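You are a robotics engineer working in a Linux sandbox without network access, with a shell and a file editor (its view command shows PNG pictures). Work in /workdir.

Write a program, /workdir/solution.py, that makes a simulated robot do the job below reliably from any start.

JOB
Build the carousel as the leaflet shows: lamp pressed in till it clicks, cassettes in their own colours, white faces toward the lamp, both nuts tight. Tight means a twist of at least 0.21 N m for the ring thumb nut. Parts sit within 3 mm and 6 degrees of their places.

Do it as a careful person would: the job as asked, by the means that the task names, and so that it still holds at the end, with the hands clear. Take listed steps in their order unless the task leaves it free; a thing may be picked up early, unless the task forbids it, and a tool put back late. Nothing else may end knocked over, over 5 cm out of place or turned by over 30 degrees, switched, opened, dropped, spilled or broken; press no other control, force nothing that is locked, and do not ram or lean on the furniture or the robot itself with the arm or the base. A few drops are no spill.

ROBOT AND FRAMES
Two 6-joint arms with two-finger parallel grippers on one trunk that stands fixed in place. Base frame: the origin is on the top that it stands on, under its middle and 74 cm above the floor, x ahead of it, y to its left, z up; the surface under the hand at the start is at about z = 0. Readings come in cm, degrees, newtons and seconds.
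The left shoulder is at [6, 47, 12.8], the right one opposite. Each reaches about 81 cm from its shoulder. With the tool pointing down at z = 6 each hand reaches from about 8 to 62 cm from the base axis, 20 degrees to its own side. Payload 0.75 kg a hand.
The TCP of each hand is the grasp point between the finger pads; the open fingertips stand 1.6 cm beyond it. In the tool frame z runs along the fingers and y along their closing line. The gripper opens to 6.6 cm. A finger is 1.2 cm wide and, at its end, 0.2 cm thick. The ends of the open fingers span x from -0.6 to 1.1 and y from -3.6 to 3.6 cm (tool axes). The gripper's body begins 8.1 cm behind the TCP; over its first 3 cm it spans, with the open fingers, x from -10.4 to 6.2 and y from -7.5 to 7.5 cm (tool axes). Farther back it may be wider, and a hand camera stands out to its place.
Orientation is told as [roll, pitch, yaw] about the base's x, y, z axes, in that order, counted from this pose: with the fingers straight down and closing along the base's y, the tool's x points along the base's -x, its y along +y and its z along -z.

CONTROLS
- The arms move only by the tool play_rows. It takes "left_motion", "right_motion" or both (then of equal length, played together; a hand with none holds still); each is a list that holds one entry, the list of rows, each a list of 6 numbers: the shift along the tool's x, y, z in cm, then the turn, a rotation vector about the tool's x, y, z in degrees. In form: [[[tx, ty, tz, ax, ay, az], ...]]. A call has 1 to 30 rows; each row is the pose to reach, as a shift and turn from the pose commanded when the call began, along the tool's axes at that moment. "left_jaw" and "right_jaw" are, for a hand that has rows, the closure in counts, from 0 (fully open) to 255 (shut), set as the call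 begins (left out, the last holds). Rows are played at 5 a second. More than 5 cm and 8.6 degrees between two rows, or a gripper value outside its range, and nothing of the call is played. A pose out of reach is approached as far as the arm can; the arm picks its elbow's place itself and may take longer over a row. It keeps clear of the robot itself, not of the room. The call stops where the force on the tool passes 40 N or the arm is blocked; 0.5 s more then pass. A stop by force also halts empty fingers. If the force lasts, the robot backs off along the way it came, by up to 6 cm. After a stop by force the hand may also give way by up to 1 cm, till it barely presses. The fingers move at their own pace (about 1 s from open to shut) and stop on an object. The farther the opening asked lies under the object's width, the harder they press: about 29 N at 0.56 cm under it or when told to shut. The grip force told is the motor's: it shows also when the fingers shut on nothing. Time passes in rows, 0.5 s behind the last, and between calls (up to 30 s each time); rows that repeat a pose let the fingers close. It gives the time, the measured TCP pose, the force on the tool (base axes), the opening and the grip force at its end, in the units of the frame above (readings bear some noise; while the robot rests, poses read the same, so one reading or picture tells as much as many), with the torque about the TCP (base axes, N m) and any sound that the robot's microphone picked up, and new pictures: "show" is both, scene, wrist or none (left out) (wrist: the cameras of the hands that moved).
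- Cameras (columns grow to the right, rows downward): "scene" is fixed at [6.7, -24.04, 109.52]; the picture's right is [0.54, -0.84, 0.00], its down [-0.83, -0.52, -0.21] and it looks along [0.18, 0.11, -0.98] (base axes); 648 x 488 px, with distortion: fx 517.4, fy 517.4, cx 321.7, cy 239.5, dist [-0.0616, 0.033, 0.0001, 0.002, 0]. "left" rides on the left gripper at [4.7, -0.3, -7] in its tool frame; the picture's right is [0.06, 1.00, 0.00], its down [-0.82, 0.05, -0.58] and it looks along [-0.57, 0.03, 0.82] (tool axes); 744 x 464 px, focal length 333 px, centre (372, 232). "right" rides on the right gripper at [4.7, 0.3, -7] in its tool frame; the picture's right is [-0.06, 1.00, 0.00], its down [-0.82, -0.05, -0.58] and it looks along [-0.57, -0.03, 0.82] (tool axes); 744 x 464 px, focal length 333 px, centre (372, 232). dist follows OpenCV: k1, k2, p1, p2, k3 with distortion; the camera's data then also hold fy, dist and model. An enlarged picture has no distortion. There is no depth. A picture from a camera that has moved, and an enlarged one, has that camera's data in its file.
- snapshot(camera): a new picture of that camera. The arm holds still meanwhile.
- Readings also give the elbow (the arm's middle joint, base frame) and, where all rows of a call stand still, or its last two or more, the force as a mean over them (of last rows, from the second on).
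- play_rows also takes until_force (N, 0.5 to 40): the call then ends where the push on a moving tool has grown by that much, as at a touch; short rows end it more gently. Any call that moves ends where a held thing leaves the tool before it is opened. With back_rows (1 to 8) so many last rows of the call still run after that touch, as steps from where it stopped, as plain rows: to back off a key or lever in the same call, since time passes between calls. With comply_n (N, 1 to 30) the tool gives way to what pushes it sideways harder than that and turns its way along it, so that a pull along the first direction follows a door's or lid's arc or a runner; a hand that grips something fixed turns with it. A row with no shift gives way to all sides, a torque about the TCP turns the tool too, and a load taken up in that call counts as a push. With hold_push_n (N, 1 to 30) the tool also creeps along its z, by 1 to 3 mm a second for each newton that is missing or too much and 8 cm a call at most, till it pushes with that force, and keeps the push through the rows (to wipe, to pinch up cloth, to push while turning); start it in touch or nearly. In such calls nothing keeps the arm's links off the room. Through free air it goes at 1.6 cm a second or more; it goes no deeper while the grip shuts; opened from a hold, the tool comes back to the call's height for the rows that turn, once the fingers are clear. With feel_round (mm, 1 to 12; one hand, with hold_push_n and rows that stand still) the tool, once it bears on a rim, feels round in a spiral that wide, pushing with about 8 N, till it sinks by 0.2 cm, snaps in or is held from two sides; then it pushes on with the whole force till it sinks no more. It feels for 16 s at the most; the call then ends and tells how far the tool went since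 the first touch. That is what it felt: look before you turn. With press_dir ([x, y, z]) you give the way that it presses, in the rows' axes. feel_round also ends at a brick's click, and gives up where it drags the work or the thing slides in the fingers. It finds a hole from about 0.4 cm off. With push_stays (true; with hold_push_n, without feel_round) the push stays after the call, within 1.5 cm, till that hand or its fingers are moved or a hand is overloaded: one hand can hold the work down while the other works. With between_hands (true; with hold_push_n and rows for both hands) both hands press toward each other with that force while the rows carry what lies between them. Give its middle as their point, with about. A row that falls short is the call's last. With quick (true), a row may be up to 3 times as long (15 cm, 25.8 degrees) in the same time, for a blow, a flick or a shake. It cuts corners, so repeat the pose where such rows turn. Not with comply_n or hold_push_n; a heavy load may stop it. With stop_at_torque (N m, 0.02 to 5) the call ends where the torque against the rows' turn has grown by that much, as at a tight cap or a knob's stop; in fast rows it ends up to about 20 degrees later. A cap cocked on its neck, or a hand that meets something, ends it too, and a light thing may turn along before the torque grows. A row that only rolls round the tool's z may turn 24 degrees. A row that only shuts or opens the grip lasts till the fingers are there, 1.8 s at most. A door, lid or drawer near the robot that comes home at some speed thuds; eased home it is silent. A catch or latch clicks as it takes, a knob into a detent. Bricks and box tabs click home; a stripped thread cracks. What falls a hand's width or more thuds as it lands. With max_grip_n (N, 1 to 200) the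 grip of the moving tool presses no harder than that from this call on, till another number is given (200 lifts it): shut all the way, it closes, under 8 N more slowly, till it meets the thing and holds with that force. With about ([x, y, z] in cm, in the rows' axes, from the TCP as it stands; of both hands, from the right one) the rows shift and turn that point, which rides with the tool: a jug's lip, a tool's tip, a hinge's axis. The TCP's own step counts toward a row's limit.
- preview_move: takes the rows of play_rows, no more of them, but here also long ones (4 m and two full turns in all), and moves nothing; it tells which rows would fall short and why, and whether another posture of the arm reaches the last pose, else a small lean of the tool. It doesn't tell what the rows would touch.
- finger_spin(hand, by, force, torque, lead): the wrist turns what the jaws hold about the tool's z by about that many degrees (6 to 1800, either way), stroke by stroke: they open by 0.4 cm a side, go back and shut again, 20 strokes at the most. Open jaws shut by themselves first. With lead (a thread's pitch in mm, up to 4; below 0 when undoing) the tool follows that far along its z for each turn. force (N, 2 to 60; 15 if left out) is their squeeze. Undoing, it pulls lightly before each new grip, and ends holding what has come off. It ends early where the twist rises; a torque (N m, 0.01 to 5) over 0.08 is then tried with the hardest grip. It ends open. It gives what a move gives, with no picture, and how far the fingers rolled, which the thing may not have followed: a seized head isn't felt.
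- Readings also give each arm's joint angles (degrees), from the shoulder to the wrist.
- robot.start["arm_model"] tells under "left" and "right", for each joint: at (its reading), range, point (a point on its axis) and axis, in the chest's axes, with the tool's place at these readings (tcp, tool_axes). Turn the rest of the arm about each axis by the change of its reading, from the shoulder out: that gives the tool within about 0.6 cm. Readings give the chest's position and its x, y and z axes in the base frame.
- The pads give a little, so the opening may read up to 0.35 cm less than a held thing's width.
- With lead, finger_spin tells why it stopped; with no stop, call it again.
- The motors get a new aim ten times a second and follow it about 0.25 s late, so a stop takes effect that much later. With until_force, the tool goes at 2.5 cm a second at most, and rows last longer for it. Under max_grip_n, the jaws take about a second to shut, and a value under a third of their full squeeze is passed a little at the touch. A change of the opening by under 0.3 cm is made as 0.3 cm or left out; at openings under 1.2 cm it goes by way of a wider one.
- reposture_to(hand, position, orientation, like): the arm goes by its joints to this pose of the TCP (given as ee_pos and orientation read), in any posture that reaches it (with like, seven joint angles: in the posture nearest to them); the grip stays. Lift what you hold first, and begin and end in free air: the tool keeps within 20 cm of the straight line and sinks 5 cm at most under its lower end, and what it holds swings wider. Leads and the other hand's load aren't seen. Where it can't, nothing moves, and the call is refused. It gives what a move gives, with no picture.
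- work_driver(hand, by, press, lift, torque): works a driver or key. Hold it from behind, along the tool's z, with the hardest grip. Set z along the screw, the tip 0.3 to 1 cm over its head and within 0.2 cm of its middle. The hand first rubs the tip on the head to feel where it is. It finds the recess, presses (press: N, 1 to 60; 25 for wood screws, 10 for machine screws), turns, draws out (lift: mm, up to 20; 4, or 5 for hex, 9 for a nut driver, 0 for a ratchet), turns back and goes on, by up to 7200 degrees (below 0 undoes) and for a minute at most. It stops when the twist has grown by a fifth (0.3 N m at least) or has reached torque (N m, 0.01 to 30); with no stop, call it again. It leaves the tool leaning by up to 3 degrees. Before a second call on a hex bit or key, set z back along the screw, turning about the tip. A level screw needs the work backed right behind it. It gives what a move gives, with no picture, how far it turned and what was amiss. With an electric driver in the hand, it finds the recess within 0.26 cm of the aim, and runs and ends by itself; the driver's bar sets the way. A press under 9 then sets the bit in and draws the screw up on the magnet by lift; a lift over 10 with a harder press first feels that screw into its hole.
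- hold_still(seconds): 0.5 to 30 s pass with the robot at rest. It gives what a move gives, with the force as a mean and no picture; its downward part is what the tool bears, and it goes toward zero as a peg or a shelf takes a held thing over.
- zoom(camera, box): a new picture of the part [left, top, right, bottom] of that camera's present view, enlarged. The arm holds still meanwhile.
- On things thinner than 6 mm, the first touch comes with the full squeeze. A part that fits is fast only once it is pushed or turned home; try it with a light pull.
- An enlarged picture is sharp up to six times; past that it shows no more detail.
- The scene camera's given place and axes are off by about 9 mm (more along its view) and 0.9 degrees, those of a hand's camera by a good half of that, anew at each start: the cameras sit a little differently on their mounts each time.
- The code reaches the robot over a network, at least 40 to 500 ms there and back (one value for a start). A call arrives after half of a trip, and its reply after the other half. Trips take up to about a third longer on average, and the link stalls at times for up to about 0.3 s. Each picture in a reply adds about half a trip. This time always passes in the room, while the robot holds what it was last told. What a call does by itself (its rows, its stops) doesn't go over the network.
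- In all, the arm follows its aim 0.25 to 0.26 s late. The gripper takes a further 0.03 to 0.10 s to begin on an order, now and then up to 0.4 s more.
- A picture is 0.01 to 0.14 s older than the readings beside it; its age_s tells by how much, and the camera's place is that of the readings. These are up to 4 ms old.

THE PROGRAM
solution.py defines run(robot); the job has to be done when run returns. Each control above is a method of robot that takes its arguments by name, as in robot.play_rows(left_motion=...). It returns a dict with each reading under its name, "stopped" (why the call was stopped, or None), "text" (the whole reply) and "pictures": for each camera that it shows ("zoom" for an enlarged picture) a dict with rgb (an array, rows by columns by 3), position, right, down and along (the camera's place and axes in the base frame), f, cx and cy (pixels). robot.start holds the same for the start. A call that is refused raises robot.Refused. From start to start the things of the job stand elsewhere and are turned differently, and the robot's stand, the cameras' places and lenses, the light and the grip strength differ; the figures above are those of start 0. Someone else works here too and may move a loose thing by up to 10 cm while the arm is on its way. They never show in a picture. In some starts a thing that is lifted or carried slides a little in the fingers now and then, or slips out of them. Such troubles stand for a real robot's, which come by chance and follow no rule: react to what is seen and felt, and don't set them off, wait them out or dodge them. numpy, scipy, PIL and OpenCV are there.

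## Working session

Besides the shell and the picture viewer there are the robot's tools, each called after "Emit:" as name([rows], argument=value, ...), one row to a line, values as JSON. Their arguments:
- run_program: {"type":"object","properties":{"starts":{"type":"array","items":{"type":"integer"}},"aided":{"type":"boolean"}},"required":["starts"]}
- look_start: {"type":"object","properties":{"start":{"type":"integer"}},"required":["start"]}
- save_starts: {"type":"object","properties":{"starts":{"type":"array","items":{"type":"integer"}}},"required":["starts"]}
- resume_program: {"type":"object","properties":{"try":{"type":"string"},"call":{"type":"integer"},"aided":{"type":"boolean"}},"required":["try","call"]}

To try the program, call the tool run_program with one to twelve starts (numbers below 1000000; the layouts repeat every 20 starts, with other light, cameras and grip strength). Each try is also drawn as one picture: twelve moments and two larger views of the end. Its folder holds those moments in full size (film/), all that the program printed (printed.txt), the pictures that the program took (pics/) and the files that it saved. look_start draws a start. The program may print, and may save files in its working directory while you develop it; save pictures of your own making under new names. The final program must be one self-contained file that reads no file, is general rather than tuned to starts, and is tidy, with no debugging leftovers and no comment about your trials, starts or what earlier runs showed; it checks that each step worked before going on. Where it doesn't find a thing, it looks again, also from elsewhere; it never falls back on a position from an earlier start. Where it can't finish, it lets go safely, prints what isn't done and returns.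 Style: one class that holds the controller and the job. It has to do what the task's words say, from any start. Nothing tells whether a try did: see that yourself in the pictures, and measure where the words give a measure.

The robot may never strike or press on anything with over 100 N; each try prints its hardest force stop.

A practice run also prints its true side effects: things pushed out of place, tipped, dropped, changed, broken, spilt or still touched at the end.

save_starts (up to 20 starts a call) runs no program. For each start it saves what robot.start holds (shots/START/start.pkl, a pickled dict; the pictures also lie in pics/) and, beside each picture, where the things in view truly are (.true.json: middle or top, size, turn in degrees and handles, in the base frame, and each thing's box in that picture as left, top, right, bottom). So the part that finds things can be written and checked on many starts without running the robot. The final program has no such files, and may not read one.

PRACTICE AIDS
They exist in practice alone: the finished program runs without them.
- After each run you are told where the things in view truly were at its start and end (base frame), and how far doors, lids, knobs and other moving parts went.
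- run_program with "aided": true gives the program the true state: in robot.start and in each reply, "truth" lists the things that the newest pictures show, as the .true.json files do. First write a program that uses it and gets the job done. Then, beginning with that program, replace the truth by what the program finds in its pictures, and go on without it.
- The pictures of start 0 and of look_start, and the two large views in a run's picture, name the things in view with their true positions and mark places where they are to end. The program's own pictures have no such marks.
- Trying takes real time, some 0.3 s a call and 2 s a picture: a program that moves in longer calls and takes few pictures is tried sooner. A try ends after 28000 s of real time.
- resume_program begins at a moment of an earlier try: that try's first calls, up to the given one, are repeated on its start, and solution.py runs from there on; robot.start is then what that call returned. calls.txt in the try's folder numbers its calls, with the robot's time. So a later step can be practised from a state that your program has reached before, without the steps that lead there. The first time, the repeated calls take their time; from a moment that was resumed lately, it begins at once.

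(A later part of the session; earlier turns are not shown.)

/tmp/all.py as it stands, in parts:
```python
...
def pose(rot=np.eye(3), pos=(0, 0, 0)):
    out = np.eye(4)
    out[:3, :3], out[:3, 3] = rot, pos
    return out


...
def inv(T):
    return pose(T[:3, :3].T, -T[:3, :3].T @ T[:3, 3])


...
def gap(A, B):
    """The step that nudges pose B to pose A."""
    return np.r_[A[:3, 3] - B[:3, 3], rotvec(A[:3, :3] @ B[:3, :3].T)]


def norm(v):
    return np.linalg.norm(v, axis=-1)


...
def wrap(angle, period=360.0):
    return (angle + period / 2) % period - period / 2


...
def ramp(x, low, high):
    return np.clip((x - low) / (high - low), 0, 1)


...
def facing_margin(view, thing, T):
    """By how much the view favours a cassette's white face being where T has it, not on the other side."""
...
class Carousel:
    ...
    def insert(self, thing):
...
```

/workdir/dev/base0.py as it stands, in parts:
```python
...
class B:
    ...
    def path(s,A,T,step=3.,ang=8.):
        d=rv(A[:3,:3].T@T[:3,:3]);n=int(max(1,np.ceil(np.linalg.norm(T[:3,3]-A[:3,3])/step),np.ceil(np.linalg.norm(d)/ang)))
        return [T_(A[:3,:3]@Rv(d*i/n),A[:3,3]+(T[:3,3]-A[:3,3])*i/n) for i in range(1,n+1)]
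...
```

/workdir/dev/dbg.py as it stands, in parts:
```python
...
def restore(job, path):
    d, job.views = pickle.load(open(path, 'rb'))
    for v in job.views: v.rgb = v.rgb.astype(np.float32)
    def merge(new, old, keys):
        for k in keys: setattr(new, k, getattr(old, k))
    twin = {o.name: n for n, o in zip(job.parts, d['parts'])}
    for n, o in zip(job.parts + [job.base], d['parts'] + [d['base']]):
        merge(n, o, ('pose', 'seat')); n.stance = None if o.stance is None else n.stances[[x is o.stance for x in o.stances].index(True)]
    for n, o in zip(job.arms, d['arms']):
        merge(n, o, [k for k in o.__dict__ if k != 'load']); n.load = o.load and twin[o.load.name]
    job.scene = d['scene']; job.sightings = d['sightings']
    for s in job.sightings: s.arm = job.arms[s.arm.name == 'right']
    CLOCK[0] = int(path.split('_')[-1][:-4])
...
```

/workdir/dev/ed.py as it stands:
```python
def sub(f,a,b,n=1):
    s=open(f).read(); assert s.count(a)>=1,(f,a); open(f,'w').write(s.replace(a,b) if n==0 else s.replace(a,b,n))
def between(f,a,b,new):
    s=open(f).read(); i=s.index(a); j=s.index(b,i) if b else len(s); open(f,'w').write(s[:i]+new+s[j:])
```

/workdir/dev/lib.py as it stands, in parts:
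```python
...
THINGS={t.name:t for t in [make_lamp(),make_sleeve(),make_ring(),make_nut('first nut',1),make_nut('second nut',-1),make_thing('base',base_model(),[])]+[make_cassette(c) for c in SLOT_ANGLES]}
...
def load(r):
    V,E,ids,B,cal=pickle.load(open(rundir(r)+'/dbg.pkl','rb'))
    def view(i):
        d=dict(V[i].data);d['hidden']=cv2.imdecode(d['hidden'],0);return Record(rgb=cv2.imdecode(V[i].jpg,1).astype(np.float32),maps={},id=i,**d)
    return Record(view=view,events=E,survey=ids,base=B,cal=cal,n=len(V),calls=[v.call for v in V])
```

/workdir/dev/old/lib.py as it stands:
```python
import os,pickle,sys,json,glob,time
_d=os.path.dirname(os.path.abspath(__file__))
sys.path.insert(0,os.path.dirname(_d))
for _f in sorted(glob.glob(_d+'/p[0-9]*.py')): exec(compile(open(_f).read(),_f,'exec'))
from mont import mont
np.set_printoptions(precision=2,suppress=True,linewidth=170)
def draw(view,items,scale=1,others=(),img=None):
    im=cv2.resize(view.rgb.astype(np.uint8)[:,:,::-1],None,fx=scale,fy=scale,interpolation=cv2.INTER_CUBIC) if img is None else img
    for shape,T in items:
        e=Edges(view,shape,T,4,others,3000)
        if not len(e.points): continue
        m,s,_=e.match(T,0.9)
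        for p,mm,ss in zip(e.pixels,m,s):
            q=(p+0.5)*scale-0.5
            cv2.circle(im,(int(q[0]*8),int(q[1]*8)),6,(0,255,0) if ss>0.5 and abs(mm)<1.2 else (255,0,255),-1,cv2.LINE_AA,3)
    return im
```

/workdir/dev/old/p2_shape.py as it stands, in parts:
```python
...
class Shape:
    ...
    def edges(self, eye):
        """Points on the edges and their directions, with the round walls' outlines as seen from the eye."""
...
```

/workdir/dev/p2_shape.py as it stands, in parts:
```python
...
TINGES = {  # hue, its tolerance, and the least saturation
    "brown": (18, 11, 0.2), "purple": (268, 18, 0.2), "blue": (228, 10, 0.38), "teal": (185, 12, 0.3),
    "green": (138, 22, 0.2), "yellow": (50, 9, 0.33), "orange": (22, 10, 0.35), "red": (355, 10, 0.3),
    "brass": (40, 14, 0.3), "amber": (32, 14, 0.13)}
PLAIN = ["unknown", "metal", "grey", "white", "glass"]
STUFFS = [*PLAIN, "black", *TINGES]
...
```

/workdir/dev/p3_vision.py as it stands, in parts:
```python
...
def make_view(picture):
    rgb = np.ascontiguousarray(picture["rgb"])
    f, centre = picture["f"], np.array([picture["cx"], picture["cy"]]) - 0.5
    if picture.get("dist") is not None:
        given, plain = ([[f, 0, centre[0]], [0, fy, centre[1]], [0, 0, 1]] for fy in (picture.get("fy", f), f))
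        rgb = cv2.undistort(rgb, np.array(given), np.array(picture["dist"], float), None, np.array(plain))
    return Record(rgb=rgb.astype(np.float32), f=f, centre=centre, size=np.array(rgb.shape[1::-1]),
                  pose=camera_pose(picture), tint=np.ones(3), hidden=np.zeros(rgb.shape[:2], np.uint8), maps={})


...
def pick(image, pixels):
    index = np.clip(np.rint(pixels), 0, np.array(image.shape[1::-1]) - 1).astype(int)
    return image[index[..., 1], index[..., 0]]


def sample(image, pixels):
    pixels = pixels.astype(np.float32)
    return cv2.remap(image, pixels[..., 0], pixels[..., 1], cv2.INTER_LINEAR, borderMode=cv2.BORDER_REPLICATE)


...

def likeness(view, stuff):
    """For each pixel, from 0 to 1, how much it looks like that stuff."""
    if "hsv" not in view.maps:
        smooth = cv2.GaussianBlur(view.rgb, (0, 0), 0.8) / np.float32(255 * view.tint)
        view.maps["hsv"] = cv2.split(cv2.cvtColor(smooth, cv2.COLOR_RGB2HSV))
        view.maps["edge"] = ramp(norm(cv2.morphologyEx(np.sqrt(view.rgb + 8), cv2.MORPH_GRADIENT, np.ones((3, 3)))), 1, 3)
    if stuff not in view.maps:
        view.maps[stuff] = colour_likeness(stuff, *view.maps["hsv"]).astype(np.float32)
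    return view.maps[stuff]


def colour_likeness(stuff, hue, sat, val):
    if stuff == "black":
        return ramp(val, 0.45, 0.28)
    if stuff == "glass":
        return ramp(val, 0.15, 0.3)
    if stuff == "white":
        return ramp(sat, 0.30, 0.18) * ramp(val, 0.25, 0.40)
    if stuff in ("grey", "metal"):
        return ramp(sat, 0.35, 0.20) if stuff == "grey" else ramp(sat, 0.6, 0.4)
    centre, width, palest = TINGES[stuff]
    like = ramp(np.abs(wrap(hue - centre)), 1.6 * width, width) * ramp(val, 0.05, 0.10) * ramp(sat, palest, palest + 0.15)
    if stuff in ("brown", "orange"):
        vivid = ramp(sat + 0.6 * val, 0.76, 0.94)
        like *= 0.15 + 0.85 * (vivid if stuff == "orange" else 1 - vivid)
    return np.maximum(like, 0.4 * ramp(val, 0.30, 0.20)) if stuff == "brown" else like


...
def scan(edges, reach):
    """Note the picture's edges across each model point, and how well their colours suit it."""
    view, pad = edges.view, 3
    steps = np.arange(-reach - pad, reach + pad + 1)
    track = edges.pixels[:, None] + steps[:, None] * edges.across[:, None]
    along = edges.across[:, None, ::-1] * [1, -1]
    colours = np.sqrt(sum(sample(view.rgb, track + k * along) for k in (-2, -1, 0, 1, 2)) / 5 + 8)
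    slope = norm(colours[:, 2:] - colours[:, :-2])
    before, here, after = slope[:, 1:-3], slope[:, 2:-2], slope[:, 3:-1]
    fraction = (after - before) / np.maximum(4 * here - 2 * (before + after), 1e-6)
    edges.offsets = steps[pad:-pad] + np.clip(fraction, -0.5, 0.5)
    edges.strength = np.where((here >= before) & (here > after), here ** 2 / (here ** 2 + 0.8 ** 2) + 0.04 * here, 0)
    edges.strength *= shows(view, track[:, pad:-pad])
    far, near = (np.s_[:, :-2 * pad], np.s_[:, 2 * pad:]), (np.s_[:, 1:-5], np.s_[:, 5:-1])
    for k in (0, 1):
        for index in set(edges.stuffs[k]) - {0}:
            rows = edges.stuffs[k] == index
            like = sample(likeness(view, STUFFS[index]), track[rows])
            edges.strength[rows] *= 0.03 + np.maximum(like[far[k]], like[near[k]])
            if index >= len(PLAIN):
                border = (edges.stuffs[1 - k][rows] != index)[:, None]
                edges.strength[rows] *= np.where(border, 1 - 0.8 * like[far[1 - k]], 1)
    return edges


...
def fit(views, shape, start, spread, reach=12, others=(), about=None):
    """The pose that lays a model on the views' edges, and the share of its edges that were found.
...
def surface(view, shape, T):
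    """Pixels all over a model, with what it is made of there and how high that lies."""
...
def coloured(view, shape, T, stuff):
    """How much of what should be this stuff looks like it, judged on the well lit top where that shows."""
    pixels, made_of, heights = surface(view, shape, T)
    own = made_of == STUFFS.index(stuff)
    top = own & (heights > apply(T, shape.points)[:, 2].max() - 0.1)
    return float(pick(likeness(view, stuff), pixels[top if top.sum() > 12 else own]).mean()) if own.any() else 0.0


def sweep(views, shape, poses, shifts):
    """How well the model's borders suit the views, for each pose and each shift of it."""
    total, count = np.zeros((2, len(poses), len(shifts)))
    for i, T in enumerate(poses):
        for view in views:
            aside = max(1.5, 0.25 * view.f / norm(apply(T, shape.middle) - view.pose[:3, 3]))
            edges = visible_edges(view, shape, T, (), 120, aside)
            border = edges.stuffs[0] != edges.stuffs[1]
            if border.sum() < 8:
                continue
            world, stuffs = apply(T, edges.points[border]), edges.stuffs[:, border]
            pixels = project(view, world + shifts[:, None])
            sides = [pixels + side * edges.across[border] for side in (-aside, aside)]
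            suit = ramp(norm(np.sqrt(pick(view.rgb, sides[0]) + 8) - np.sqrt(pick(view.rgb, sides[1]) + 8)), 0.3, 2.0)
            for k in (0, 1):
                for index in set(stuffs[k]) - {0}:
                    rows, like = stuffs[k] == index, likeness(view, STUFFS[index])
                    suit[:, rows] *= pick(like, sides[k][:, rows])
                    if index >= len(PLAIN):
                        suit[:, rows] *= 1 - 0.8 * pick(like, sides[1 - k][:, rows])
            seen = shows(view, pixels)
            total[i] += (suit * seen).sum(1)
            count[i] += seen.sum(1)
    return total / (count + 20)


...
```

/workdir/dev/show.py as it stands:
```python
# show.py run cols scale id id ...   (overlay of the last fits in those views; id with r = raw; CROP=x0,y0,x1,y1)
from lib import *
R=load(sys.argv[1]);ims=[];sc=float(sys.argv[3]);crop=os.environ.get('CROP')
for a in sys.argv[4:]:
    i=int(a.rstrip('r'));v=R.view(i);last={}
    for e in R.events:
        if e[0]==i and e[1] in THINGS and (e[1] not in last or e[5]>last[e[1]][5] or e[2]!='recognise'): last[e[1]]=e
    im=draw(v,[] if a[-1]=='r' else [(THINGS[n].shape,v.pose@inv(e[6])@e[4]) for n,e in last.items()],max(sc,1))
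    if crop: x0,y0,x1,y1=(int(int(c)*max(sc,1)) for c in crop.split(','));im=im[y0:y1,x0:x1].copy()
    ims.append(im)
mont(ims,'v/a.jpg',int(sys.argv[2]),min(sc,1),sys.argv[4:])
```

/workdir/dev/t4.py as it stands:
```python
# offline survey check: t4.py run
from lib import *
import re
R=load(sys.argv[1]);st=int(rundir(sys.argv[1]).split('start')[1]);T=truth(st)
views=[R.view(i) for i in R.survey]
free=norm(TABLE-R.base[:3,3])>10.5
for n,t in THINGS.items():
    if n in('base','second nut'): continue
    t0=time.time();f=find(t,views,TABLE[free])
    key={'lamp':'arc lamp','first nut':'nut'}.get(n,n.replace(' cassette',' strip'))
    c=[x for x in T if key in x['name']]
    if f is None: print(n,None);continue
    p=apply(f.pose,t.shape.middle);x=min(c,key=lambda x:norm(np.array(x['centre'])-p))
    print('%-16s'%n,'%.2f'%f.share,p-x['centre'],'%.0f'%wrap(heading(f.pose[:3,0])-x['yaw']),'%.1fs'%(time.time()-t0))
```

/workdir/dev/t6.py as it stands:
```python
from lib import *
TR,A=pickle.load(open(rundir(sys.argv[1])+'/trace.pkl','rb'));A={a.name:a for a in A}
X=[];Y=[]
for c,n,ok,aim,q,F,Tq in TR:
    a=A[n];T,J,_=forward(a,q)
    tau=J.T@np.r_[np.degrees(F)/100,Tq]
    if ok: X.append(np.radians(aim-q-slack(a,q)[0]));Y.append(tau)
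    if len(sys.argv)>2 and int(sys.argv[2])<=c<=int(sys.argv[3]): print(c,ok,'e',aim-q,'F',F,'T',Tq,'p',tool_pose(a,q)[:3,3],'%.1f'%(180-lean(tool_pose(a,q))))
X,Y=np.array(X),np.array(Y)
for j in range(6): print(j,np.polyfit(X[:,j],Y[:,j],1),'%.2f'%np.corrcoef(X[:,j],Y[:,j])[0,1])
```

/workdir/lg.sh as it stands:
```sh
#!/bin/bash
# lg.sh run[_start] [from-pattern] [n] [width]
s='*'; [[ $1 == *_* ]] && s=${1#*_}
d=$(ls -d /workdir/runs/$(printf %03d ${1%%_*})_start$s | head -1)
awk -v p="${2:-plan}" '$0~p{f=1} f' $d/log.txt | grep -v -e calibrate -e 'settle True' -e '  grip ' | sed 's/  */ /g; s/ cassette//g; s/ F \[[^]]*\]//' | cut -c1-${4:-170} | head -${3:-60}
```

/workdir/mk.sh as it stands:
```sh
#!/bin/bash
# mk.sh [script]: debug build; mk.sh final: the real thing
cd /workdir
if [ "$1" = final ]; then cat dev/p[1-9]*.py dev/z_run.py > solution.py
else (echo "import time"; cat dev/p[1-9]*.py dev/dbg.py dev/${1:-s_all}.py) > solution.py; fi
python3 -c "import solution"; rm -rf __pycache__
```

View /workdir/v/a.jpg

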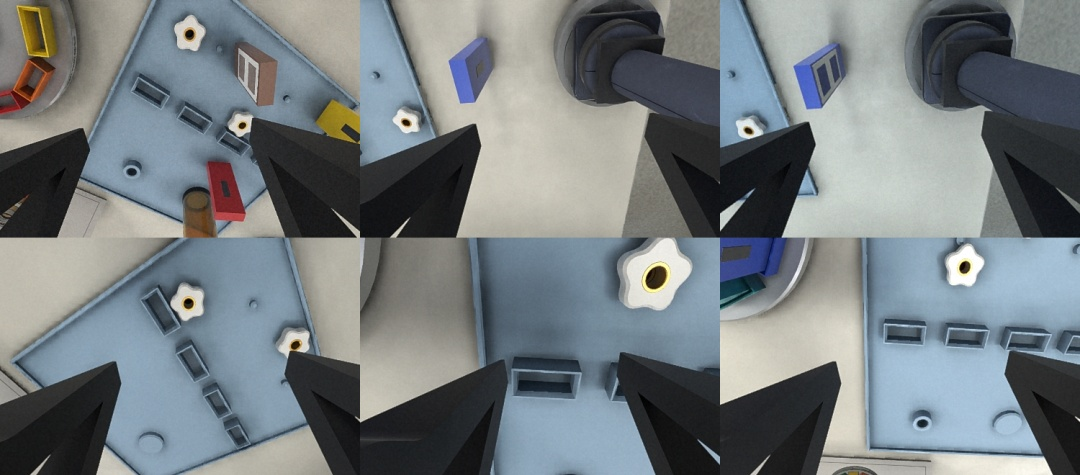

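```bash
cd /workdir && python3 - <<'E'
import sys; sys.path.insert(0,'dev')
from ed import *
f='dev/p3_vision.py'
sub(f,'''def likeness(view, stuff):
    """For each pixel, from 0 to 1, how much it looks like that stuff."""''','''def likeness(view, stuff, faded=False):
    """For each pixel, from 0 to 1, how much it looks like that stuff, or like it with a sheen that fades it."""''')
sub(f,'''    if stuff not in view.maps:
        view.maps[stuff] = colour_likeness(stuff, *view.maps["hsv"]).astype(np.float32)
    return view.maps[stuff]
''','''    name = "faded " * (faded and stuff in TINGES) + stuff
    if name not in view.maps:
        view.maps[name] = colour_likeness(stuff, *view.maps["hsv"], faded).astype(np.float32)
    return view.maps[name]
''')
sub(f,"def colour_likeness(stuff, hue, sat, val):","def colour_likeness(stuff, hue, sat, val, faded):")
sub(f,'''    like = ramp(np.abs(wrap(hue - centre)), 1.6 * width, width) * ramp(val, 0.05, 0.10) * ramp(sat, palest, palest + 0.15)
''','''    tinged = ramp(np.abs(wrap(hue - centre)), 1.6 * width, width) * ramp(val, 0.05, 0.10)
    like = tinged * ramp(sat, palest, palest + 0.15)
''')
sub(f,'''    return np.maximum(like, 0.4 * ramp(val''','''    if faded:
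        like = np.maximum(like, 0.7 * tinged * ramp(sat, palest / 4, palest / 2))
    return np.maximum(like, 0.4 * ramp(val''')
sub(f,'''            like = sample(likeness(view, STUFFS[index]), track[rows])
            edges.strength[rows] *= 0.03 + np.maximum(like[far[k]], like[near[k]])
            if index >= len(PLAIN):
''','''            like = sample(likeness(view, STUFFS[index], True), track[rows])
            edges.strength[rows] *= 0.03 + np.maximum(like[far[k]], like[near[k]])
            if index >= len(PLAIN):
                like = sample(likeness(view, STUFFS[index]), track[rows])
''')
sub('dev/p2_shape.py','"brown": (18, 11, 0.2)','"brown": (18, 11, 0.15)')
sub('dev/p2_shape.py','"blue": (228, 10, 0.38)','"blue": (230, 10, 0.34)')
E
cat > dev/t10.py <<'E'
from lib import *
S={}
for r in sys.argv[1:]:
    R=load(r)
    for e in R.events:
        if e[2] in('inspect','take') and 'cass' in e[1] and e[5]>.2:
            v=R.view(e[0]);T=v.pose@inv(e[6])@e[4];t=THINGS[e[1]];n=e[1].split()[0]
            px,mo,h=surface(v,t.shape,T);own=mo==STUFFS.index(n);top=own&(h>h.max()-.1);likeness(v,'white');H=[pick(x,px) for x in v.maps['hsv']]
            f=fit([v],t.shape,T,[.5]*6,3)
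            S.setdefault(n,[]).append([f.share,norm(gap(f.pose,T)[:3]),coloured(v,t.shape,T,n),wrap(np.median(wrap(H[0][top]-TINGES[n][0]))),np.median(H[1][top]),np.median(H[2][top]),facing_margin(v,t,T) if e[2]=='inspect' else .5])
print('share, moved, coloured, dhue, sat, val, facing')
for n,x in S.items(): x=np.array(x);print(n,len(x),x.min(0),x.max(0))
E
python3 dev/t10.py 23_1 23_3 24_2 24_4 24_5 24_6 24_7
```

```text
share, moved, coloured, dhue, sat, val, facing
brown 24 [ 0.51  0.    0.89 -1.54  0.3   0.33  0.15] [0.88 0.08 0.98 3.2  0.48 0.59 0.94]
purple 14 [ 0.53  0.    0.94 -0.64  0.39  0.4   0.5 ] [0.85 0.09 1.   3.28 0.58 0.69 0.93]
blue 26 [ 0.47  0.    0.92 -2.94  0.53  0.56  0.12] [0.88 0.14 1.   0.39 0.71 0.81 0.93]
teal 14 [ 0.7   0.    0.97 -1.18  0.63  0.5   0.5 ] [ 0.86  0.05  1.   -0.08  0.77  0.75  0.87]
green 14 [ 0.69  0.    0.96 -4.93  0.45  0.36  0.5 ] [ 0.87  0.18  0.99 -0.44  0.65  0.56  0.94]
yellow 26 [ 0.64  0.    0.97 -3.55  0.61  0.62  0.5 ] [0.89 0.05 1.   2.06 0.81 1.01 0.93]
orange 14 [ 0.68  0.    0.96 -1.42  0.7   0.6   0.5 ] [0.86 0.1  0.99 1.92 0.77 0.93 0.9 ]
red 26 [0.71 0.   0.94 3.47 0.47 0.49 0.5 ] [0.88 0.08 0.99 4.23 0.7  0.87 0.93]
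```

```bash
cd /workdir && python3 - <<'E'
import sys; sys.path.insert(0,'dev')
from ed import *
f='dev/p3_vision.py'
between(f,'    if "hsv" not in view.maps:','def colour_likeness','''    name = "faded " * (faded and stuff in TINGES) + stuff
    if name not in view.maps:
        rgb = view.rgb.astype(np.float32)
        if stuff == "edge":
            like = ramp(norm(cv2.morphologyEx(np.sqrt(rgb + 8), cv2.MORPH_GRADIENT, np.ones((3, 3)))), 1, 3)
        else:
            smooth = cv2.GaussianBlur(rgb, (0, 0), 0.8) / np.float32(255 * view.tint)
            like = colour_likeness(stuff, *cv2.split(cv2.cvtColor(smooth, cv2.COLOR_RGB2HSV)), faded)
        view.maps[name] = np.rint(255 * like).astype(np.uint8)
    return view.maps[name] * np.float32(1 / 255)


''')
sub(f,"rgb=rgb.astype(np.float32), f=f","rgb=rgb, f=f")
sub(f,"colours = np.sqrt(sum(sample(view.rgb, track + k * along)","rgb = view.rgb.astype(np.float32)\n    colours = np.sqrt(sum(sample(rgb, track + k * along)")
sub(f,"np.sqrt(pick(view.rgb, sides[0]) + 8) - np.sqrt(pick(view.rgb, sides[1]) + 8)","np.sqrt(pick(view.rgb, sides[0]) + 8.0) - np.sqrt(pick(view.rgb, sides[1]) + 8.0)")
sub('dev/lib.py',"cv2.imdecode(V[i].jpg,1).astype(np.float32)","cv2.imdecode(V[i].jpg,1)")
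sub('dev/dbg.py',"    for v in job.views: v.rgb = v.rgb.astype(np.float32)\n","")
E
grep -n "view.rgb\|\.rgb" dev/p*.py | cut -c1-150; ./mk.sh; time python3 dev/t4.py 24_4 2>&1 | tail -16 | cut -c1-120
```

```text
dev/p3_vision.py:63:        rgb = view.rgb.astype(np.float32)
dev/p3_vision.py:124:    rgb = view.rgb.astype(np.float32)
dev/p3_vision.py:227:            suit = ramp(norm(np.sqrt(pick(view.rgb, sides[0]) + 8.0) - np.sqrt(pick(view.rgb, sides[1]) + 8.0)), 0.3, 2.0)
dev/p7_job.py:10:        grey = np.median(pick(view.rgb, pixels[shows(view, pixels)]), 0)
lamp             0.70 [ 1.   -0.06 -0.2 ] 90 0.8s
filter sleeve    0.77 [ 1.41  0.37 -0.43] 90 0.6s
top ring         0.82 [0.28 0.2  0.17] 179 1.2s
first nut        0.64 [ 0.33  0.08 -0.12] -73 0.5s
brown cassette   0.86 [ 0.81  0.38 -0.23] -4 1.4s
purple cassette  0.80 [ 0.03 -0.08  0.22] 1 0.8s
blue cassette    0.81 [ 0.95  0.58 -0.25] -170 0.7s
teal cassette    0.83 [ 0.08 -0.2  -0.1 ] -0 0.7s
green cassette   0.66 [ 0.27 -0.31 -0.11] -0 0.9s
yellow cassette  0.86 [ 1.01  0.41 -0.2 ] 7 0.7s
orange cassette  0.80 [ 0.27 -0.03  0.08] -2 0.7s
red cassette     0.81 [ 1.27  0.41 -0.14] -3 1.0s
real	0m10.819s
user	0m9.428s
sys	0m1.021s
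```

Emit:
run_program(starts=[8,9,10,11,12])

```text
start 8: the program ran to its end; ended at 966 s after 575 calls; force stops 0; side effects: none; picture: runs/025_start8/film.png
truly, at the start (base frame, cm): carousel base middle [31.8, -21.1, 7.2], turned -92.0 degrees; red strip cassette middle [24.5, 15.6, 5.5], turned 64.0 degrees; orange strip cassette middle [44.8, -51.0, 5.5], turned -90.0 degrees; yellow strip cassette middle [34.9, 16.7, 5.5], turned -47.0 degrees; green strip cassette middle [44.8, -39.0, 5.5], turned -90.0 degrees; teal strip cassette middle [44.8, -57.0, 5.5], turned -90.0 degrees; blue strip cassette middle [39.2, -3.0, 5.5], turned 179.0 degrees; purple strip cassette middle [44.8, -45.0, 5.5], turned -90.0 degrees; brown strip cassette middle [27.7, -4.4, 5.5], turned 42.0 degrees; filter sleeve middle [23.7, 7.5, 6.1], turned 79.0 degrees; carousel top ring middle [32.3, -56.5, 2.5], turned -91.0 degrees; arc lamp middle [43.5, 0.0, 5.7], turned -90.0 degrees; ring thumb nut middle [39.1, 1.0, 1.4], turned -73.0 degrees; ring thumb nut middle [36.3, 9.5, 1.4], turned -104.0 degrees; lamp tray middle [35.0, 6.0, 1.1], turned -90.0 degrees; light carousel leaflet middle [61.6, -20.3, 13.3], turned -88.0 degrees
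truly, at the end (base frame, cm): carousel base middle [31.8, -21.1, 7.2], turned -92.0 degrees; red strip cassette middle [27.5, -14.8, 7.0], turned 34.0 degrees; orange strip cassette middle [24.6, -18.6, 7.0], turned 71.0 degrees; yellow strip cassette middle [24.5, -23.3, 7.0], turned 106.0 degrees; green strip cassette middle [27.1, -27.1, 7.0], turned 143.0 degrees; teal strip cassette middle [36.1, -27.4, 7.0], turned -145.0 degrees; blue strip cassette middle [38.9, -23.6, 7.0], turned -108.0 degrees; brown strip cassette middle [36.4, -15.0, 7.0], turned -38.0 degrees; filter sleeve middle [31.7, -21.1, 7.6], turned 51.0 degrees; carousel top ring middle [31.7, -21.1, 13.4], turned -91.0 degrees; arc lamp middle [31.8, -21.1, 7.2], turned -91.0 degrees; ring thumb nut middle [22.3, -0.4, 2.1], turned 132.0 degrees; lamp tray middle [35.0, 6.0, 1.1], turned -90.0 degrees; light carousel leaflet middle [61.6, -20.3, 13.3], turned -88.0 degrees; ring tray middle [35.0, -48.0, 1.1], turned -90.0 degrees; teal test t-shirt middle [50.0, 35.6, 2.8], its own corners (two of the hem, then the upper outer ends) [[56.3, 33.8, 0.2], [53.4, 42.5, 0.2], [50.4, 45.2, 0.1], [54.4, 27.4, 0.1]], the middle of its top edge [40.0, 37.7, 0.2], 20% lying open
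RuntimeError: the second nut could not be screwed down

start 9: the program ran to its end; ended at 962 s after 661 calls; force stops 0; side effects: none; picture: runs/025_start9/film.png
truly, at the start (base frame, cm): carousel base middle [30.4, -21.2, 7.2], turned -91.0 degrees; red strip cassette middle [47.8, 12.4, 5.5], turned -68.0 degrees; orange strip cassette middle [47.4, -58.2, 5.5], turned 87.0 degrees; yellow strip cassette middle [36.4, 15.6, 5.5], turned -33.0 degrees; green strip cassette middle [47.8, -45.7, 5.5], turned 81.0 degrees; teal strip cassette middle [47.4, -50.4, 5.5], turned -110.0 degrees; blue strip cassette middle [31.1, 17.2, 5.5], turned -107.0 degrees; purple strip cassette middle [47.4, -41.9, 5.5], turned -176.0 degrees; brown strip cassette middle [37.3, 6.7, 5.5], turned 65.0 degrees; filter sleeve middle [42.3, 16.1, 6.1], turned 18.0 degrees; carousel top ring middle [32.0, -43.9, 2.4], turned -80.0 degrees; arc lamp middle [44.4, 0.5, 5.7], turned -90.0 degrees; ring thumb nut middle [25.7, -0.9, 1.4], turned 33.0 degrees; ring thumb nut middle [26.5, 6.1, 1.4], turned 111.0 degrees; lamp tray middle [35.9, 6.5, 1.1], turned -90.0 degrees; light carousel leaflet middle [62.6, -20.7, 13.3], turned -91.0 degrees
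truly, at the end (base frame, cm): carousel base middle [30.4, -21.2, 7.2], turned -91.0 degrees; red strip cassette middle [26.1, -15.1, 7.0], turned 35.0 degrees; orange strip cassette middle [23.2, -18.8, 7.0], turned 71.0 degrees; yellow strip cassette middle [23.1, -23.4, 7.0], turned 107.0 degrees; green strip cassette middle [25.8, -27.3, 7.0], turned 143.0 degrees; teal strip cassette middle [34.7, -27.5, 7.0], turned -145.0 degrees; blue strip cassette middle [37.6, -23.7, 7.0], turned -108.0 degrees; purple strip cassette middle [37.7, -19.0, 7.0], turned -74.0 degrees; brown strip cassette middle [35.0, -15.2, 7.0], turned -37.0 degrees; filter sleeve middle [30.5, -21.2, 7.6], turned -43.0 degrees; carousel top ring middle [30.5, -21.3, 13.4], turned -91.0 degrees; arc lamp middle [30.4, -21.2, 7.2], turned -90.0 degrees; ring thumb nut middle [30.3, -28.8, 13.8], turned -18.0 degrees; ring thumb nut middle [30.6, -13.6, 13.8], turned 67.0 degrees; ring tray middle [34.9, -48.0, 1.1], turned -90.0 degrees; teal test t-shirt middle [50.0, 35.6, 2.8], its own corners (two of the hem, then the upper outer ends) [[56.3, 33.8, 0.2], [53.4, 42.5, 0.2], [50.4, 45.2, 0.1], [54.4, 27.4, 0.1]], the middle of its top edge [40.0, 37.7, 0.2], 20% lying open

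start 10: the program ran to its end; ended at 430 s after 315 calls; force stops 0; side effects: none; picture: runs/025_start10/film.png
truly, at the start (base frame, cm): carousel base middle [29.6, -20.5, 7.2], turned -99.0 degrees; red strip cassette middle [37.7, 0.6, 5.5], turned -60.0 degrees; orange strip cassette middle [44.8, -51.0, 5.5], turned -90.0 degrees; yellow strip cassette middle [47.0, 16.4, 5.5], turned -97.0 degrees; green strip cassette middle [44.8, -39.0, 5.5], turned -90.0 degrees; teal strip cassette middle [44.8, -57.0, 5.5], turned -90.0 degrees; blue strip cassette middle [25.7, -2.3, 5.5], turned -171.0 degrees; purple strip cassette middle [44.8, -45.0, 5.5], turned -90.0 degrees; brown strip cassette middle [29.5, 4.9, 5.5], turned 30.0 degrees; filter sleeve middle [38.4, 8.4, 6.1], turned -138.0 degrees; carousel top ring middle [30.9, -51.8, 2.3], turned -62.0 degrees; arc lamp middle [43.9, 0.0, 5.7], turned -92.0 degrees; ring thumb nut middle [26.3, 9.8, 1.4], turned 73.0 degrees; ring thumb nut middle [26.0, 16.2, 1.4], turned 71.0 degrees; lamp tray middle [35.5, 6.2, 1.1], turned -92.0 degrees; teal test t-shirt middle [50.0, 35.6, 2.8], its own corners (two of the hem, then the upper outer ends) [[56.3, 33.8, 0.2], [53.4, 42.5, 0.2], [50.4, 45.2, 0.1], [54.4, 27.4, 0.1]], the middle of its top edge [40.0, 37.7, 0.2], 20% lying open
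truly, at the end (base frame, cm): carousel base middle [29.6, -20.5, 7.2], turned -99.0 degrees; red strip cassette middle [37.7, 0.6, 5.5], turned -60.0 degrees; orange strip cassette middle [22.8, -17.1, 7.0], turned 63.0 degrees; yellow strip cassette middle [22.1, -21.8, 7.0], turned 99.0 degrees; teal strip cassette middle [33.1, -27.3, 7.0], turned -153.0 degrees; blue strip cassette middle [36.4, -24.0, 7.0], turned -117.0 degrees; purple strip cassette middle [37.1, -19.4, 7.0], turned -81.0 degrees; brown strip cassette middle [35.0, -15.2, 7.0], turned -45.0 degrees; filter sleeve middle [38.4, 8.4, 6.1], turned -138.0 degrees; carousel top ring middle [30.9, -51.8, 2.3], turned -62.0 degrees; ring thumb nut middle [26.3, 9.8, 1.4], turned 73.0 degrees; ring thumb nut middle [26.0, 16.2, 1.4], turned 71.0 degrees; lamp tray middle [35.5, 6.2, 1.1], turned -92.0 degrees; light carousel leaflet middle [62.1, -18.6, 13.3], turned -88.0 degrees; teal test t-shirt middle [50.0, 35.6, 2.8], its own corners (two of the hem, then the upper outer ends) [[56.3, 33.8, 0.2], [53.4, 42.5, 0.2], [50.4, 45.2, 0.1], [54.4, 27.4, 0.1]], the middle of its top edge [40.0, 37.7, 0.2], 20% lying open
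RuntimeError: the right arm can't reach [38. -0. 13.]

start 11: the program ran to its end; ended at 1215 s after 698 calls; force stops 0; side effects: lf nut0 is still touched; picture: runs/025_start11/film.png
truly, at the start (base frame, cm): carousel base middle [27.4, -21.0, 7.2], turned 94.0 degrees; red strip cassette middle [36.7, 4.5, 5.5], turned 112.0 degrees; orange strip cassette middle [44.8, -51.0, 5.5], turned -90.0 degrees; yellow strip cassette middle [29.6, 15.3, 5.5], turned 82.0 degrees; green strip cassette middle [47.7, -40.6, 5.5], turned -93.0 degrees; teal strip cassette middle [46.2, -59.7, 5.5], turned 6.0 degrees; blue strip cassette middle [24.1, 8.8, 5.5], turned -111.0 degrees; purple strip cassette middle [44.8, -45.0, 5.5], turned -90.0 degrees; brown strip cassette middle [26.1, 18.1, 5.5], turned 114.0 degrees; filter sleeve middle [36.7, 16.6, 6.1], turned -174.0 degrees; carousel top ring middle [32.3, -46.3, 2.5], turned -100.0 degrees; arc lamp middle [40.9, 1.0, 5.7], turned -96.0 degrees; ring thumb nut middle [23.5, 13.9, 1.4], turned -96.0 degrees; ring thumb nut middle [37.8, 9.9, 1.4], turned -150.0 degrees; lamp tray middle [33.1, 7.8, 1.1], turned -96.0 degrees; black dosing tube middle [53.2, -63.1, 0.3]
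truly, at the end (base frame, cm): carousel base middle [27.4, -21.7, 7.2], turned 89.0 degrees; red strip cassette middle [31.8, -27.8, 7.0], turned -145.0 degrees; orange strip cassette middle [34.6, -24.0, 7.0], turned -109.0 degrees; yellow strip cassette middle [34.7, -19.4, 7.0], turned -72.0 degrees; green strip cassette middle [32.0, -15.6, 7.0], turned -37.0 degrees; teal strip cassette middle [23.0, -15.5, 7.0], turned 35.0 degrees; blue strip cassette middle [20.2, -19.3, 7.0], turned 72.0 degrees; purple strip cassette middle [20.2, -23.9, 7.0], turned 108.0 degrees; brown strip cassette middle [22.9, -27.7, 7.0], turned 144.0 degrees; filter sleeve middle [27.4, -21.6, 7.6], turned 125.0 degrees; carousel top ring middle [27.5, -21.7, 13.4], turned -91.0 degrees; arc lamp middle [27.4, -21.7, 7.2], turned -111.0 degrees; ring thumb nut middle [27.3, -29.3, 13.8], turned -157.0 degrees; ring thumb nut middle [27.5, -14.1, 13.8], turned -75.0 degrees; ring tray middle [35.0, -48.0, 1.1], turned -90.0 degrees; black coupling middle [51.5, -47.3, 0.9], turned 148.0 degrees
RuntimeError: the second nut could not be screwed down

start 12: the program ran to its end; ended at 1030 s after 703 calls; force stops 0; side effects: none; picture: runs/025_start12/film.png
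truly, at the start (base frame, cm): carousel base middle [34.9, -21.5, 7.2], turned 77.0 degrees; red strip cassette middle [36.4, 7.5, 5.5], turned -173.0 degrees; orange strip cassette middle [26.9, -41.5, 5.5], turned -19.0 degrees; yellow strip cassette middle [38.8, 16.8, 5.5], turned 78.0 degrees; green strip cassette middle [44.8, -39.0, 5.5], turned -90.0 degrees; teal strip cassette middle [44.8, -57.0, 5.5], turned -90.0 degrees; blue strip cassette middle [31.9, 15.4, 5.5], turned -94.0 degrees; purple strip cassette middle [44.8, -45.0, 5.5], turned -90.0 degrees; brown strip cassette middle [37.7, -6.0, 5.5], turned 179.0 degrees; filter sleeve middle [37.4, 0.9, 6.1], turned -5.0 degrees; carousel top ring middle [30.8, -59.4, 2.4], turned 67.0 degrees; arc lamp middle [41.8, -0.3, 5.7], turned -94.0 degrees; ring thumb nut middle [25.5, 18.0, 1.4], turned -141.0 degrees; ring thumb nut middle [26.3, 12.3, 1.4], turned -28.0 degrees; lamp tray middle [33.7, 6.2, 1.1], turned -94.0 degrees; teal test t-shirt middle [50.0, 35.6, 2.8], its own corners (two of the hem, then the upper outer ends) [[56.3, 33.8, 0.2], [53.4, 42.5, 0.2], [50.4, 45.2, 0.1], [54.4, 27.4, 0.1]], the middle of its top edge [40.0, 37.7, 0.2], 20% lying open
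truly, at the end (base frame, cm): carousel base middle [34.9, -21.5, 7.2], turned 77.0 degrees; red strip cassette middle [37.8, -28.5, 7.0], turned -157.0 degrees; orange strip cassette middle [41.4, -25.3, 7.0], turned -121.0 degrees; yellow strip cassette middle [42.4, -20.8, 7.0], turned -85.0 degrees; green strip cassette middle [40.6, -16.5, 7.0], turned -49.0 degrees; teal strip cassette middle [31.8, -14.5, 7.0], turned 23.0 degrees; blue strip cassette middle [28.4, -17.5, 7.0], turned 59.0 degrees; purple strip cassette middle [27.4, -22.1, 7.0], turned 95.0 degrees; brown strip cassette middle [29.1, -26.5, 7.0], turned 131.0 degrees; filter sleeve middle [34.9, -21.5, 7.6], turned -63.0 degrees; carousel top ring middle [34.8, -21.5, 13.4], turned 77.0 degrees; arc lamp middle [34.9, -21.5, 7.2], turned -48.0 degrees; ring thumb nut middle [36.6, -14.1, 13.8], turned 140.0 degrees; ring thumb nut middle [33.2, -28.9, 13.8], turned -148.0 degrees; ring tray middle [35.0, -48.0, 1.1], turned -90.0 degrees; teal test t-shirt middle [50.0, 35.6, 2.8], its own corners (two of the hem, then the upper outer ends) [[56.3, 33.8, 0.2], [53.4, 42.5, 0.2], [50.4, 45.2, 0.1], [54.4, 27.4, 0.1]], the middle of its top edge [40.0, 37.7, 0.2], 20% lying open
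```

```bash
cd /workdir; python3 an.py 25 12
```

```text
== 025_start10  315 429.8 real 229.92 MB 307 1
   RuntimeError: the right arm can't reach [38. -0. 13.]
== 025_start11  698 1215.0 real 577.56 MB 323 2
   698 regrip second nut False
   RuntimeError: the second nut could not be screwed down
== 025_start12  703 1029.7 real 541.16 MB 326 1
   431 fit inspect v71 top ring 0.81 [-0.9 1.6 0.7 -0.2 2.9 -45.1]
== 025_start8  575 965.5 real 469.68 MB 317 6
   574 < play_rows heard: thud
   575 fit regrip v92 second nut 0.17 [0.0 -0.3 -0.0 0.4 -0.1 3.5]
   575 fit regrip v92 second nut 0.13 [0.1 0.0 0.1 0.5 -0.2 3.0]
   575 fit regrip v92 second nut 0.18 [0.1 0.0 -0.1 0.3 -0.0 -3.0]
   575 regrip second nut False
   RuntimeError: the second nut could not be screwed down
== 025_start9  661 962.1 real 487.42 MB 316 0
```

```bash
cd /workdir && for r in 25_8 25_11; do grep -v -e calibrate runs/0${r%_*}_start${r#*_}/log.txt | sed 's/  */ /g' | cut -c1-125 | grep -B14 -m1 Traceback | head -14; echo; done; python3 dev/t6.py 25_8 565 575 | head -n -6; grep -A12 Traceback runs/025_start10/log.txt | grep -v '\^' | tail -6 | cut -c1-150; tail -12 runs/025_start10/log.txt | head -1 >/dev/null;  ./lg.sh 25_10 'insert orange' 8 120
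```

```text
 561 945.2 fit see_load v90 second nut 0.58 [ 0.04 0.08 -0.14 0.16 0.62 0.04]
 561 945.2 load True [-0.07 0.01 2.21] [ 105.38 -145.69 0.58] 2.89
 561 945.2 fit see_base v90 base 0.57 [-0.03 -0.04 0.06 -0.13 0.29 0.15]
 564 949.0 fit see_base v91 base 0.52 [-0.08 -0.06 0.27 -1.15 0.43 -0.13]
 564 949.0 fit bring_over v91 second nut 0.61 [ 0.01 -0. -0. -0. -0. 0. ]
 567 953.7 settle True [ 0.02 0.03 0.17 -0.08 0.02 -0.26]
 567 953.7 bring_over second nut True F [ 7.7 10.4 1.5]
 571 958.7 grip 0 -> 2.98
 573 962.3 grip 4.00 -> 3.97
 574 965.5 < play_rows heard: thud
 575 965.5 fit regrip v92 second nut 0.17 [ 0. -0.3 -0.01 0.37 -0.12 3.5 ]
 575 965.5 fit regrip v92 second nut 0.13 [ 0.05 0.04 0.07 0.47 -0.22 2.96]
 575 965.5 fit regrip v92 second nut 0.18 [ 0.15 0. -0.15 0.28 -0.01 -3. ]
 575 965.5 regrip second nut False F [0.9 0.6 2.7]

 680 1183.6 regrip second nut True F [-4.9 -5.5 -0.1]
 682 1188.2 grip 4.00 -> 3.96
 684 1191.6 fit regrip v107 second nut 0.66 [ 0. 0.03 -0.11 -0.09 0.04 -0.31]
 686 1195.3 grip 0 -> 3.00
 686 1195.3 regrip second nut True F [3.3 3.2 1.4]
 688 1199.6 grip 4.00 -> 3.96
 690 1203.1 fit regrip v108 second nut 0.67 [ 0.01 -0.04 -0.08 -0.06 -0.29 -1.14]
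 692 1206.7 grip 0 -> 2.97
 692 1206.7 regrip second nut True F [-5. -4.5 -0.3]
 693 1208.6 < play_rows stopped in row 4 (right hand): the torque grew by the amount asked; the commanded pose is now the mea
 694 1210.1 grip 4.00 -> 4.03
 696 1211.6 fit regrip v109 second nut 0.66 [ -0. 0.01 0.01 -0.31 -0.05 -24.18]
 698 1215.0 grip 0 -> 2.18
 698 1215.0 regrip second nut False F [19.3 14. 0.4]

565 True e [-0.02 -0.6  -0.77 -0.2   0.34  0.14] F [-6.5 -9.5 -4.5] T [ 0.21 -0.08 -0.02] p [ 31.93 -13.16  17.41] 2.1
566 True e [-0.07 -2.58  0.44 -0.09 -0.49  0.23] F [7.  9.3 2.7] T [-0.2   0.14  0.02] p [ 32.05 -13.22  17.32] 2.1
567 True e [ 0.16 -2.28 -0.4  -0.19  0.15  0.42] F [ 7.7 10.4  1.5] T [-0.19  0.23  0.02] p [ 31.96 -13.34  16.85] 2.0
568 True e [-0.11 -0.25 -0.45  0.08  0.03 -0.08] F [-0.8 -2.1  1. ] T [-0.12  0.15  0.02] p [ 31.92 -13.31  16.83] 2.0
569 True e [-0.19  0.11 -0.25  0.12  0.19 -0.32] F [ 3.5  6.1 16.1] T [-0.37  0.17 -0.03] p [ 31.93 -13.28  16.73] 1.4
570 True e [-0.04  0.13  0.2   0.09 -0.04 -0.16] F [ 0.   1.5 15.8] T [-0.11  0.15 -0.02] p [ 31.94 -13.27  16.73] 1.4
571 True e [-0.02 -0.79  0.01  0.11  0.02 -0.14] F [0.9 1.5 9.3] T [-0.02  0.02  0.01] p [ 31.97 -13.25  16.41] 1.8
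573 True e [ 0.04 -1.41 -0.17  0.15 -0.31  0.06] F [1.6 1.5 4.1] T [-0.26  0.08  0.01] p [ 31.93 -13.43  15.86] 3.0
 308 422.7 insert orange None
 308 422.7 CHECKPOINT
 308 422.7 plan red right True 5.07 grasp [0.6 0. 9.2] tilt 0.00
 311 426.1 fit inspect v54 red 0.82 [ 0.03 -0.11 0.28 0.19 0.06 1.55]
 311 426.1 inspect right red True
 311 426.1 plan red right True 5.01 grasp [0.6 0. 9.2] tilt 0.00
 314 428.9 fit take v55 red 0.88 [-0.03 0.01 0.08 0.18 -0.07 0.56]
 315 429.8 ~~~~^^^^^^
```

```bash
cd /workdir && python3 dev/t6.py 25_11 686 698 | head -n -6;  python3 dev/t6.py 25_9 652 658 | head -n -6; rm -f v/a.jpg; CROP=150,0,600,330 python3 dev/show.py 25_8 2 1.3 90 91
```

```text
686 True e [ 0.01 -0.68 -0.06 -0.33  0.18  0.09] F [3.3 3.2 1.4] T [-0.15  0.14  0.07] p [ 27.24 -28.38  15.18] 0.1
688 True e [-0.01 -0.62 -0.15 -0.32  0.15  0.28] F [2.9 1.7 1. ] T [ 0.04 -0.23  0.06] p [ 27.21 -28.43  15.16] 0.1
691 True e [-0.1   0.14 -0.79 -0.17 -0.15  0.03] F [-4.5 -5.1 -0.6] T [-0.11  0.17 -0.01] p [ 27.36 -28.35  15.28] 0.3
692 True e [-0.02  0.   -0.58 -0.   -0.39  0.05] F [-5.  -4.5 -0.3] T [ 0.12 -0.08  0.04] p [ 27.48 -28.37  15.36] 0.3
694 True e [ 0.92 -0.05 -0.62  1.69 -0.66  0.29] F [1.5 1.  1.5] T [-0.1   0.19  0.07] p [ 28.08 -29.21  15.32] 1.8
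697 True e [ 1.33 -1.35  0.3   2.42  0.78 -0.46] F [19.9 11.  -2.1] T [ 0.11 -0.44 -0.27] p [ 28.45 -29.28  15.42] 2.4
698 True e [-0.28 -1.07 -0.15 -0.58  0.17 -0.09] F [19.3 14.   0.4] T [ 0.07  0.02 -0.21] p [ 28.06 -29.01  15.46] 1.8
652 True e [-0.11 -0.54 -0.53 -0.07 -0.03  0.99] F [-1.6 -2.9 -1.1] T [ 0.17 -0.06 -0.02] p [ 30.79 -13.65  15.28] 0.1
655 True e [ 0.01 -1.34 -0.14 -0.37 -0.2   0.8 ] F [5.5 7.5 2.7] T [-0.21  0.18  0.  ] p [ 30.73 -13.66  15.14] 0.2
656 True e [ 0.01 -1.32 -0.18 -0.2  -0.2   0.45] F [7.  9.5 4.4] T [-0.36  0.2  -0.04] p [ 30.69 -13.69  15.07] 0.3
658 True e [-0.28 -1.12 -0.43  0.03  0.07  0.82] F [-1.1 -1.6 -2.1] T [ 0.19 -0.02 -0.05] p [ 30.57 -13.63  15.09] 0.0
```

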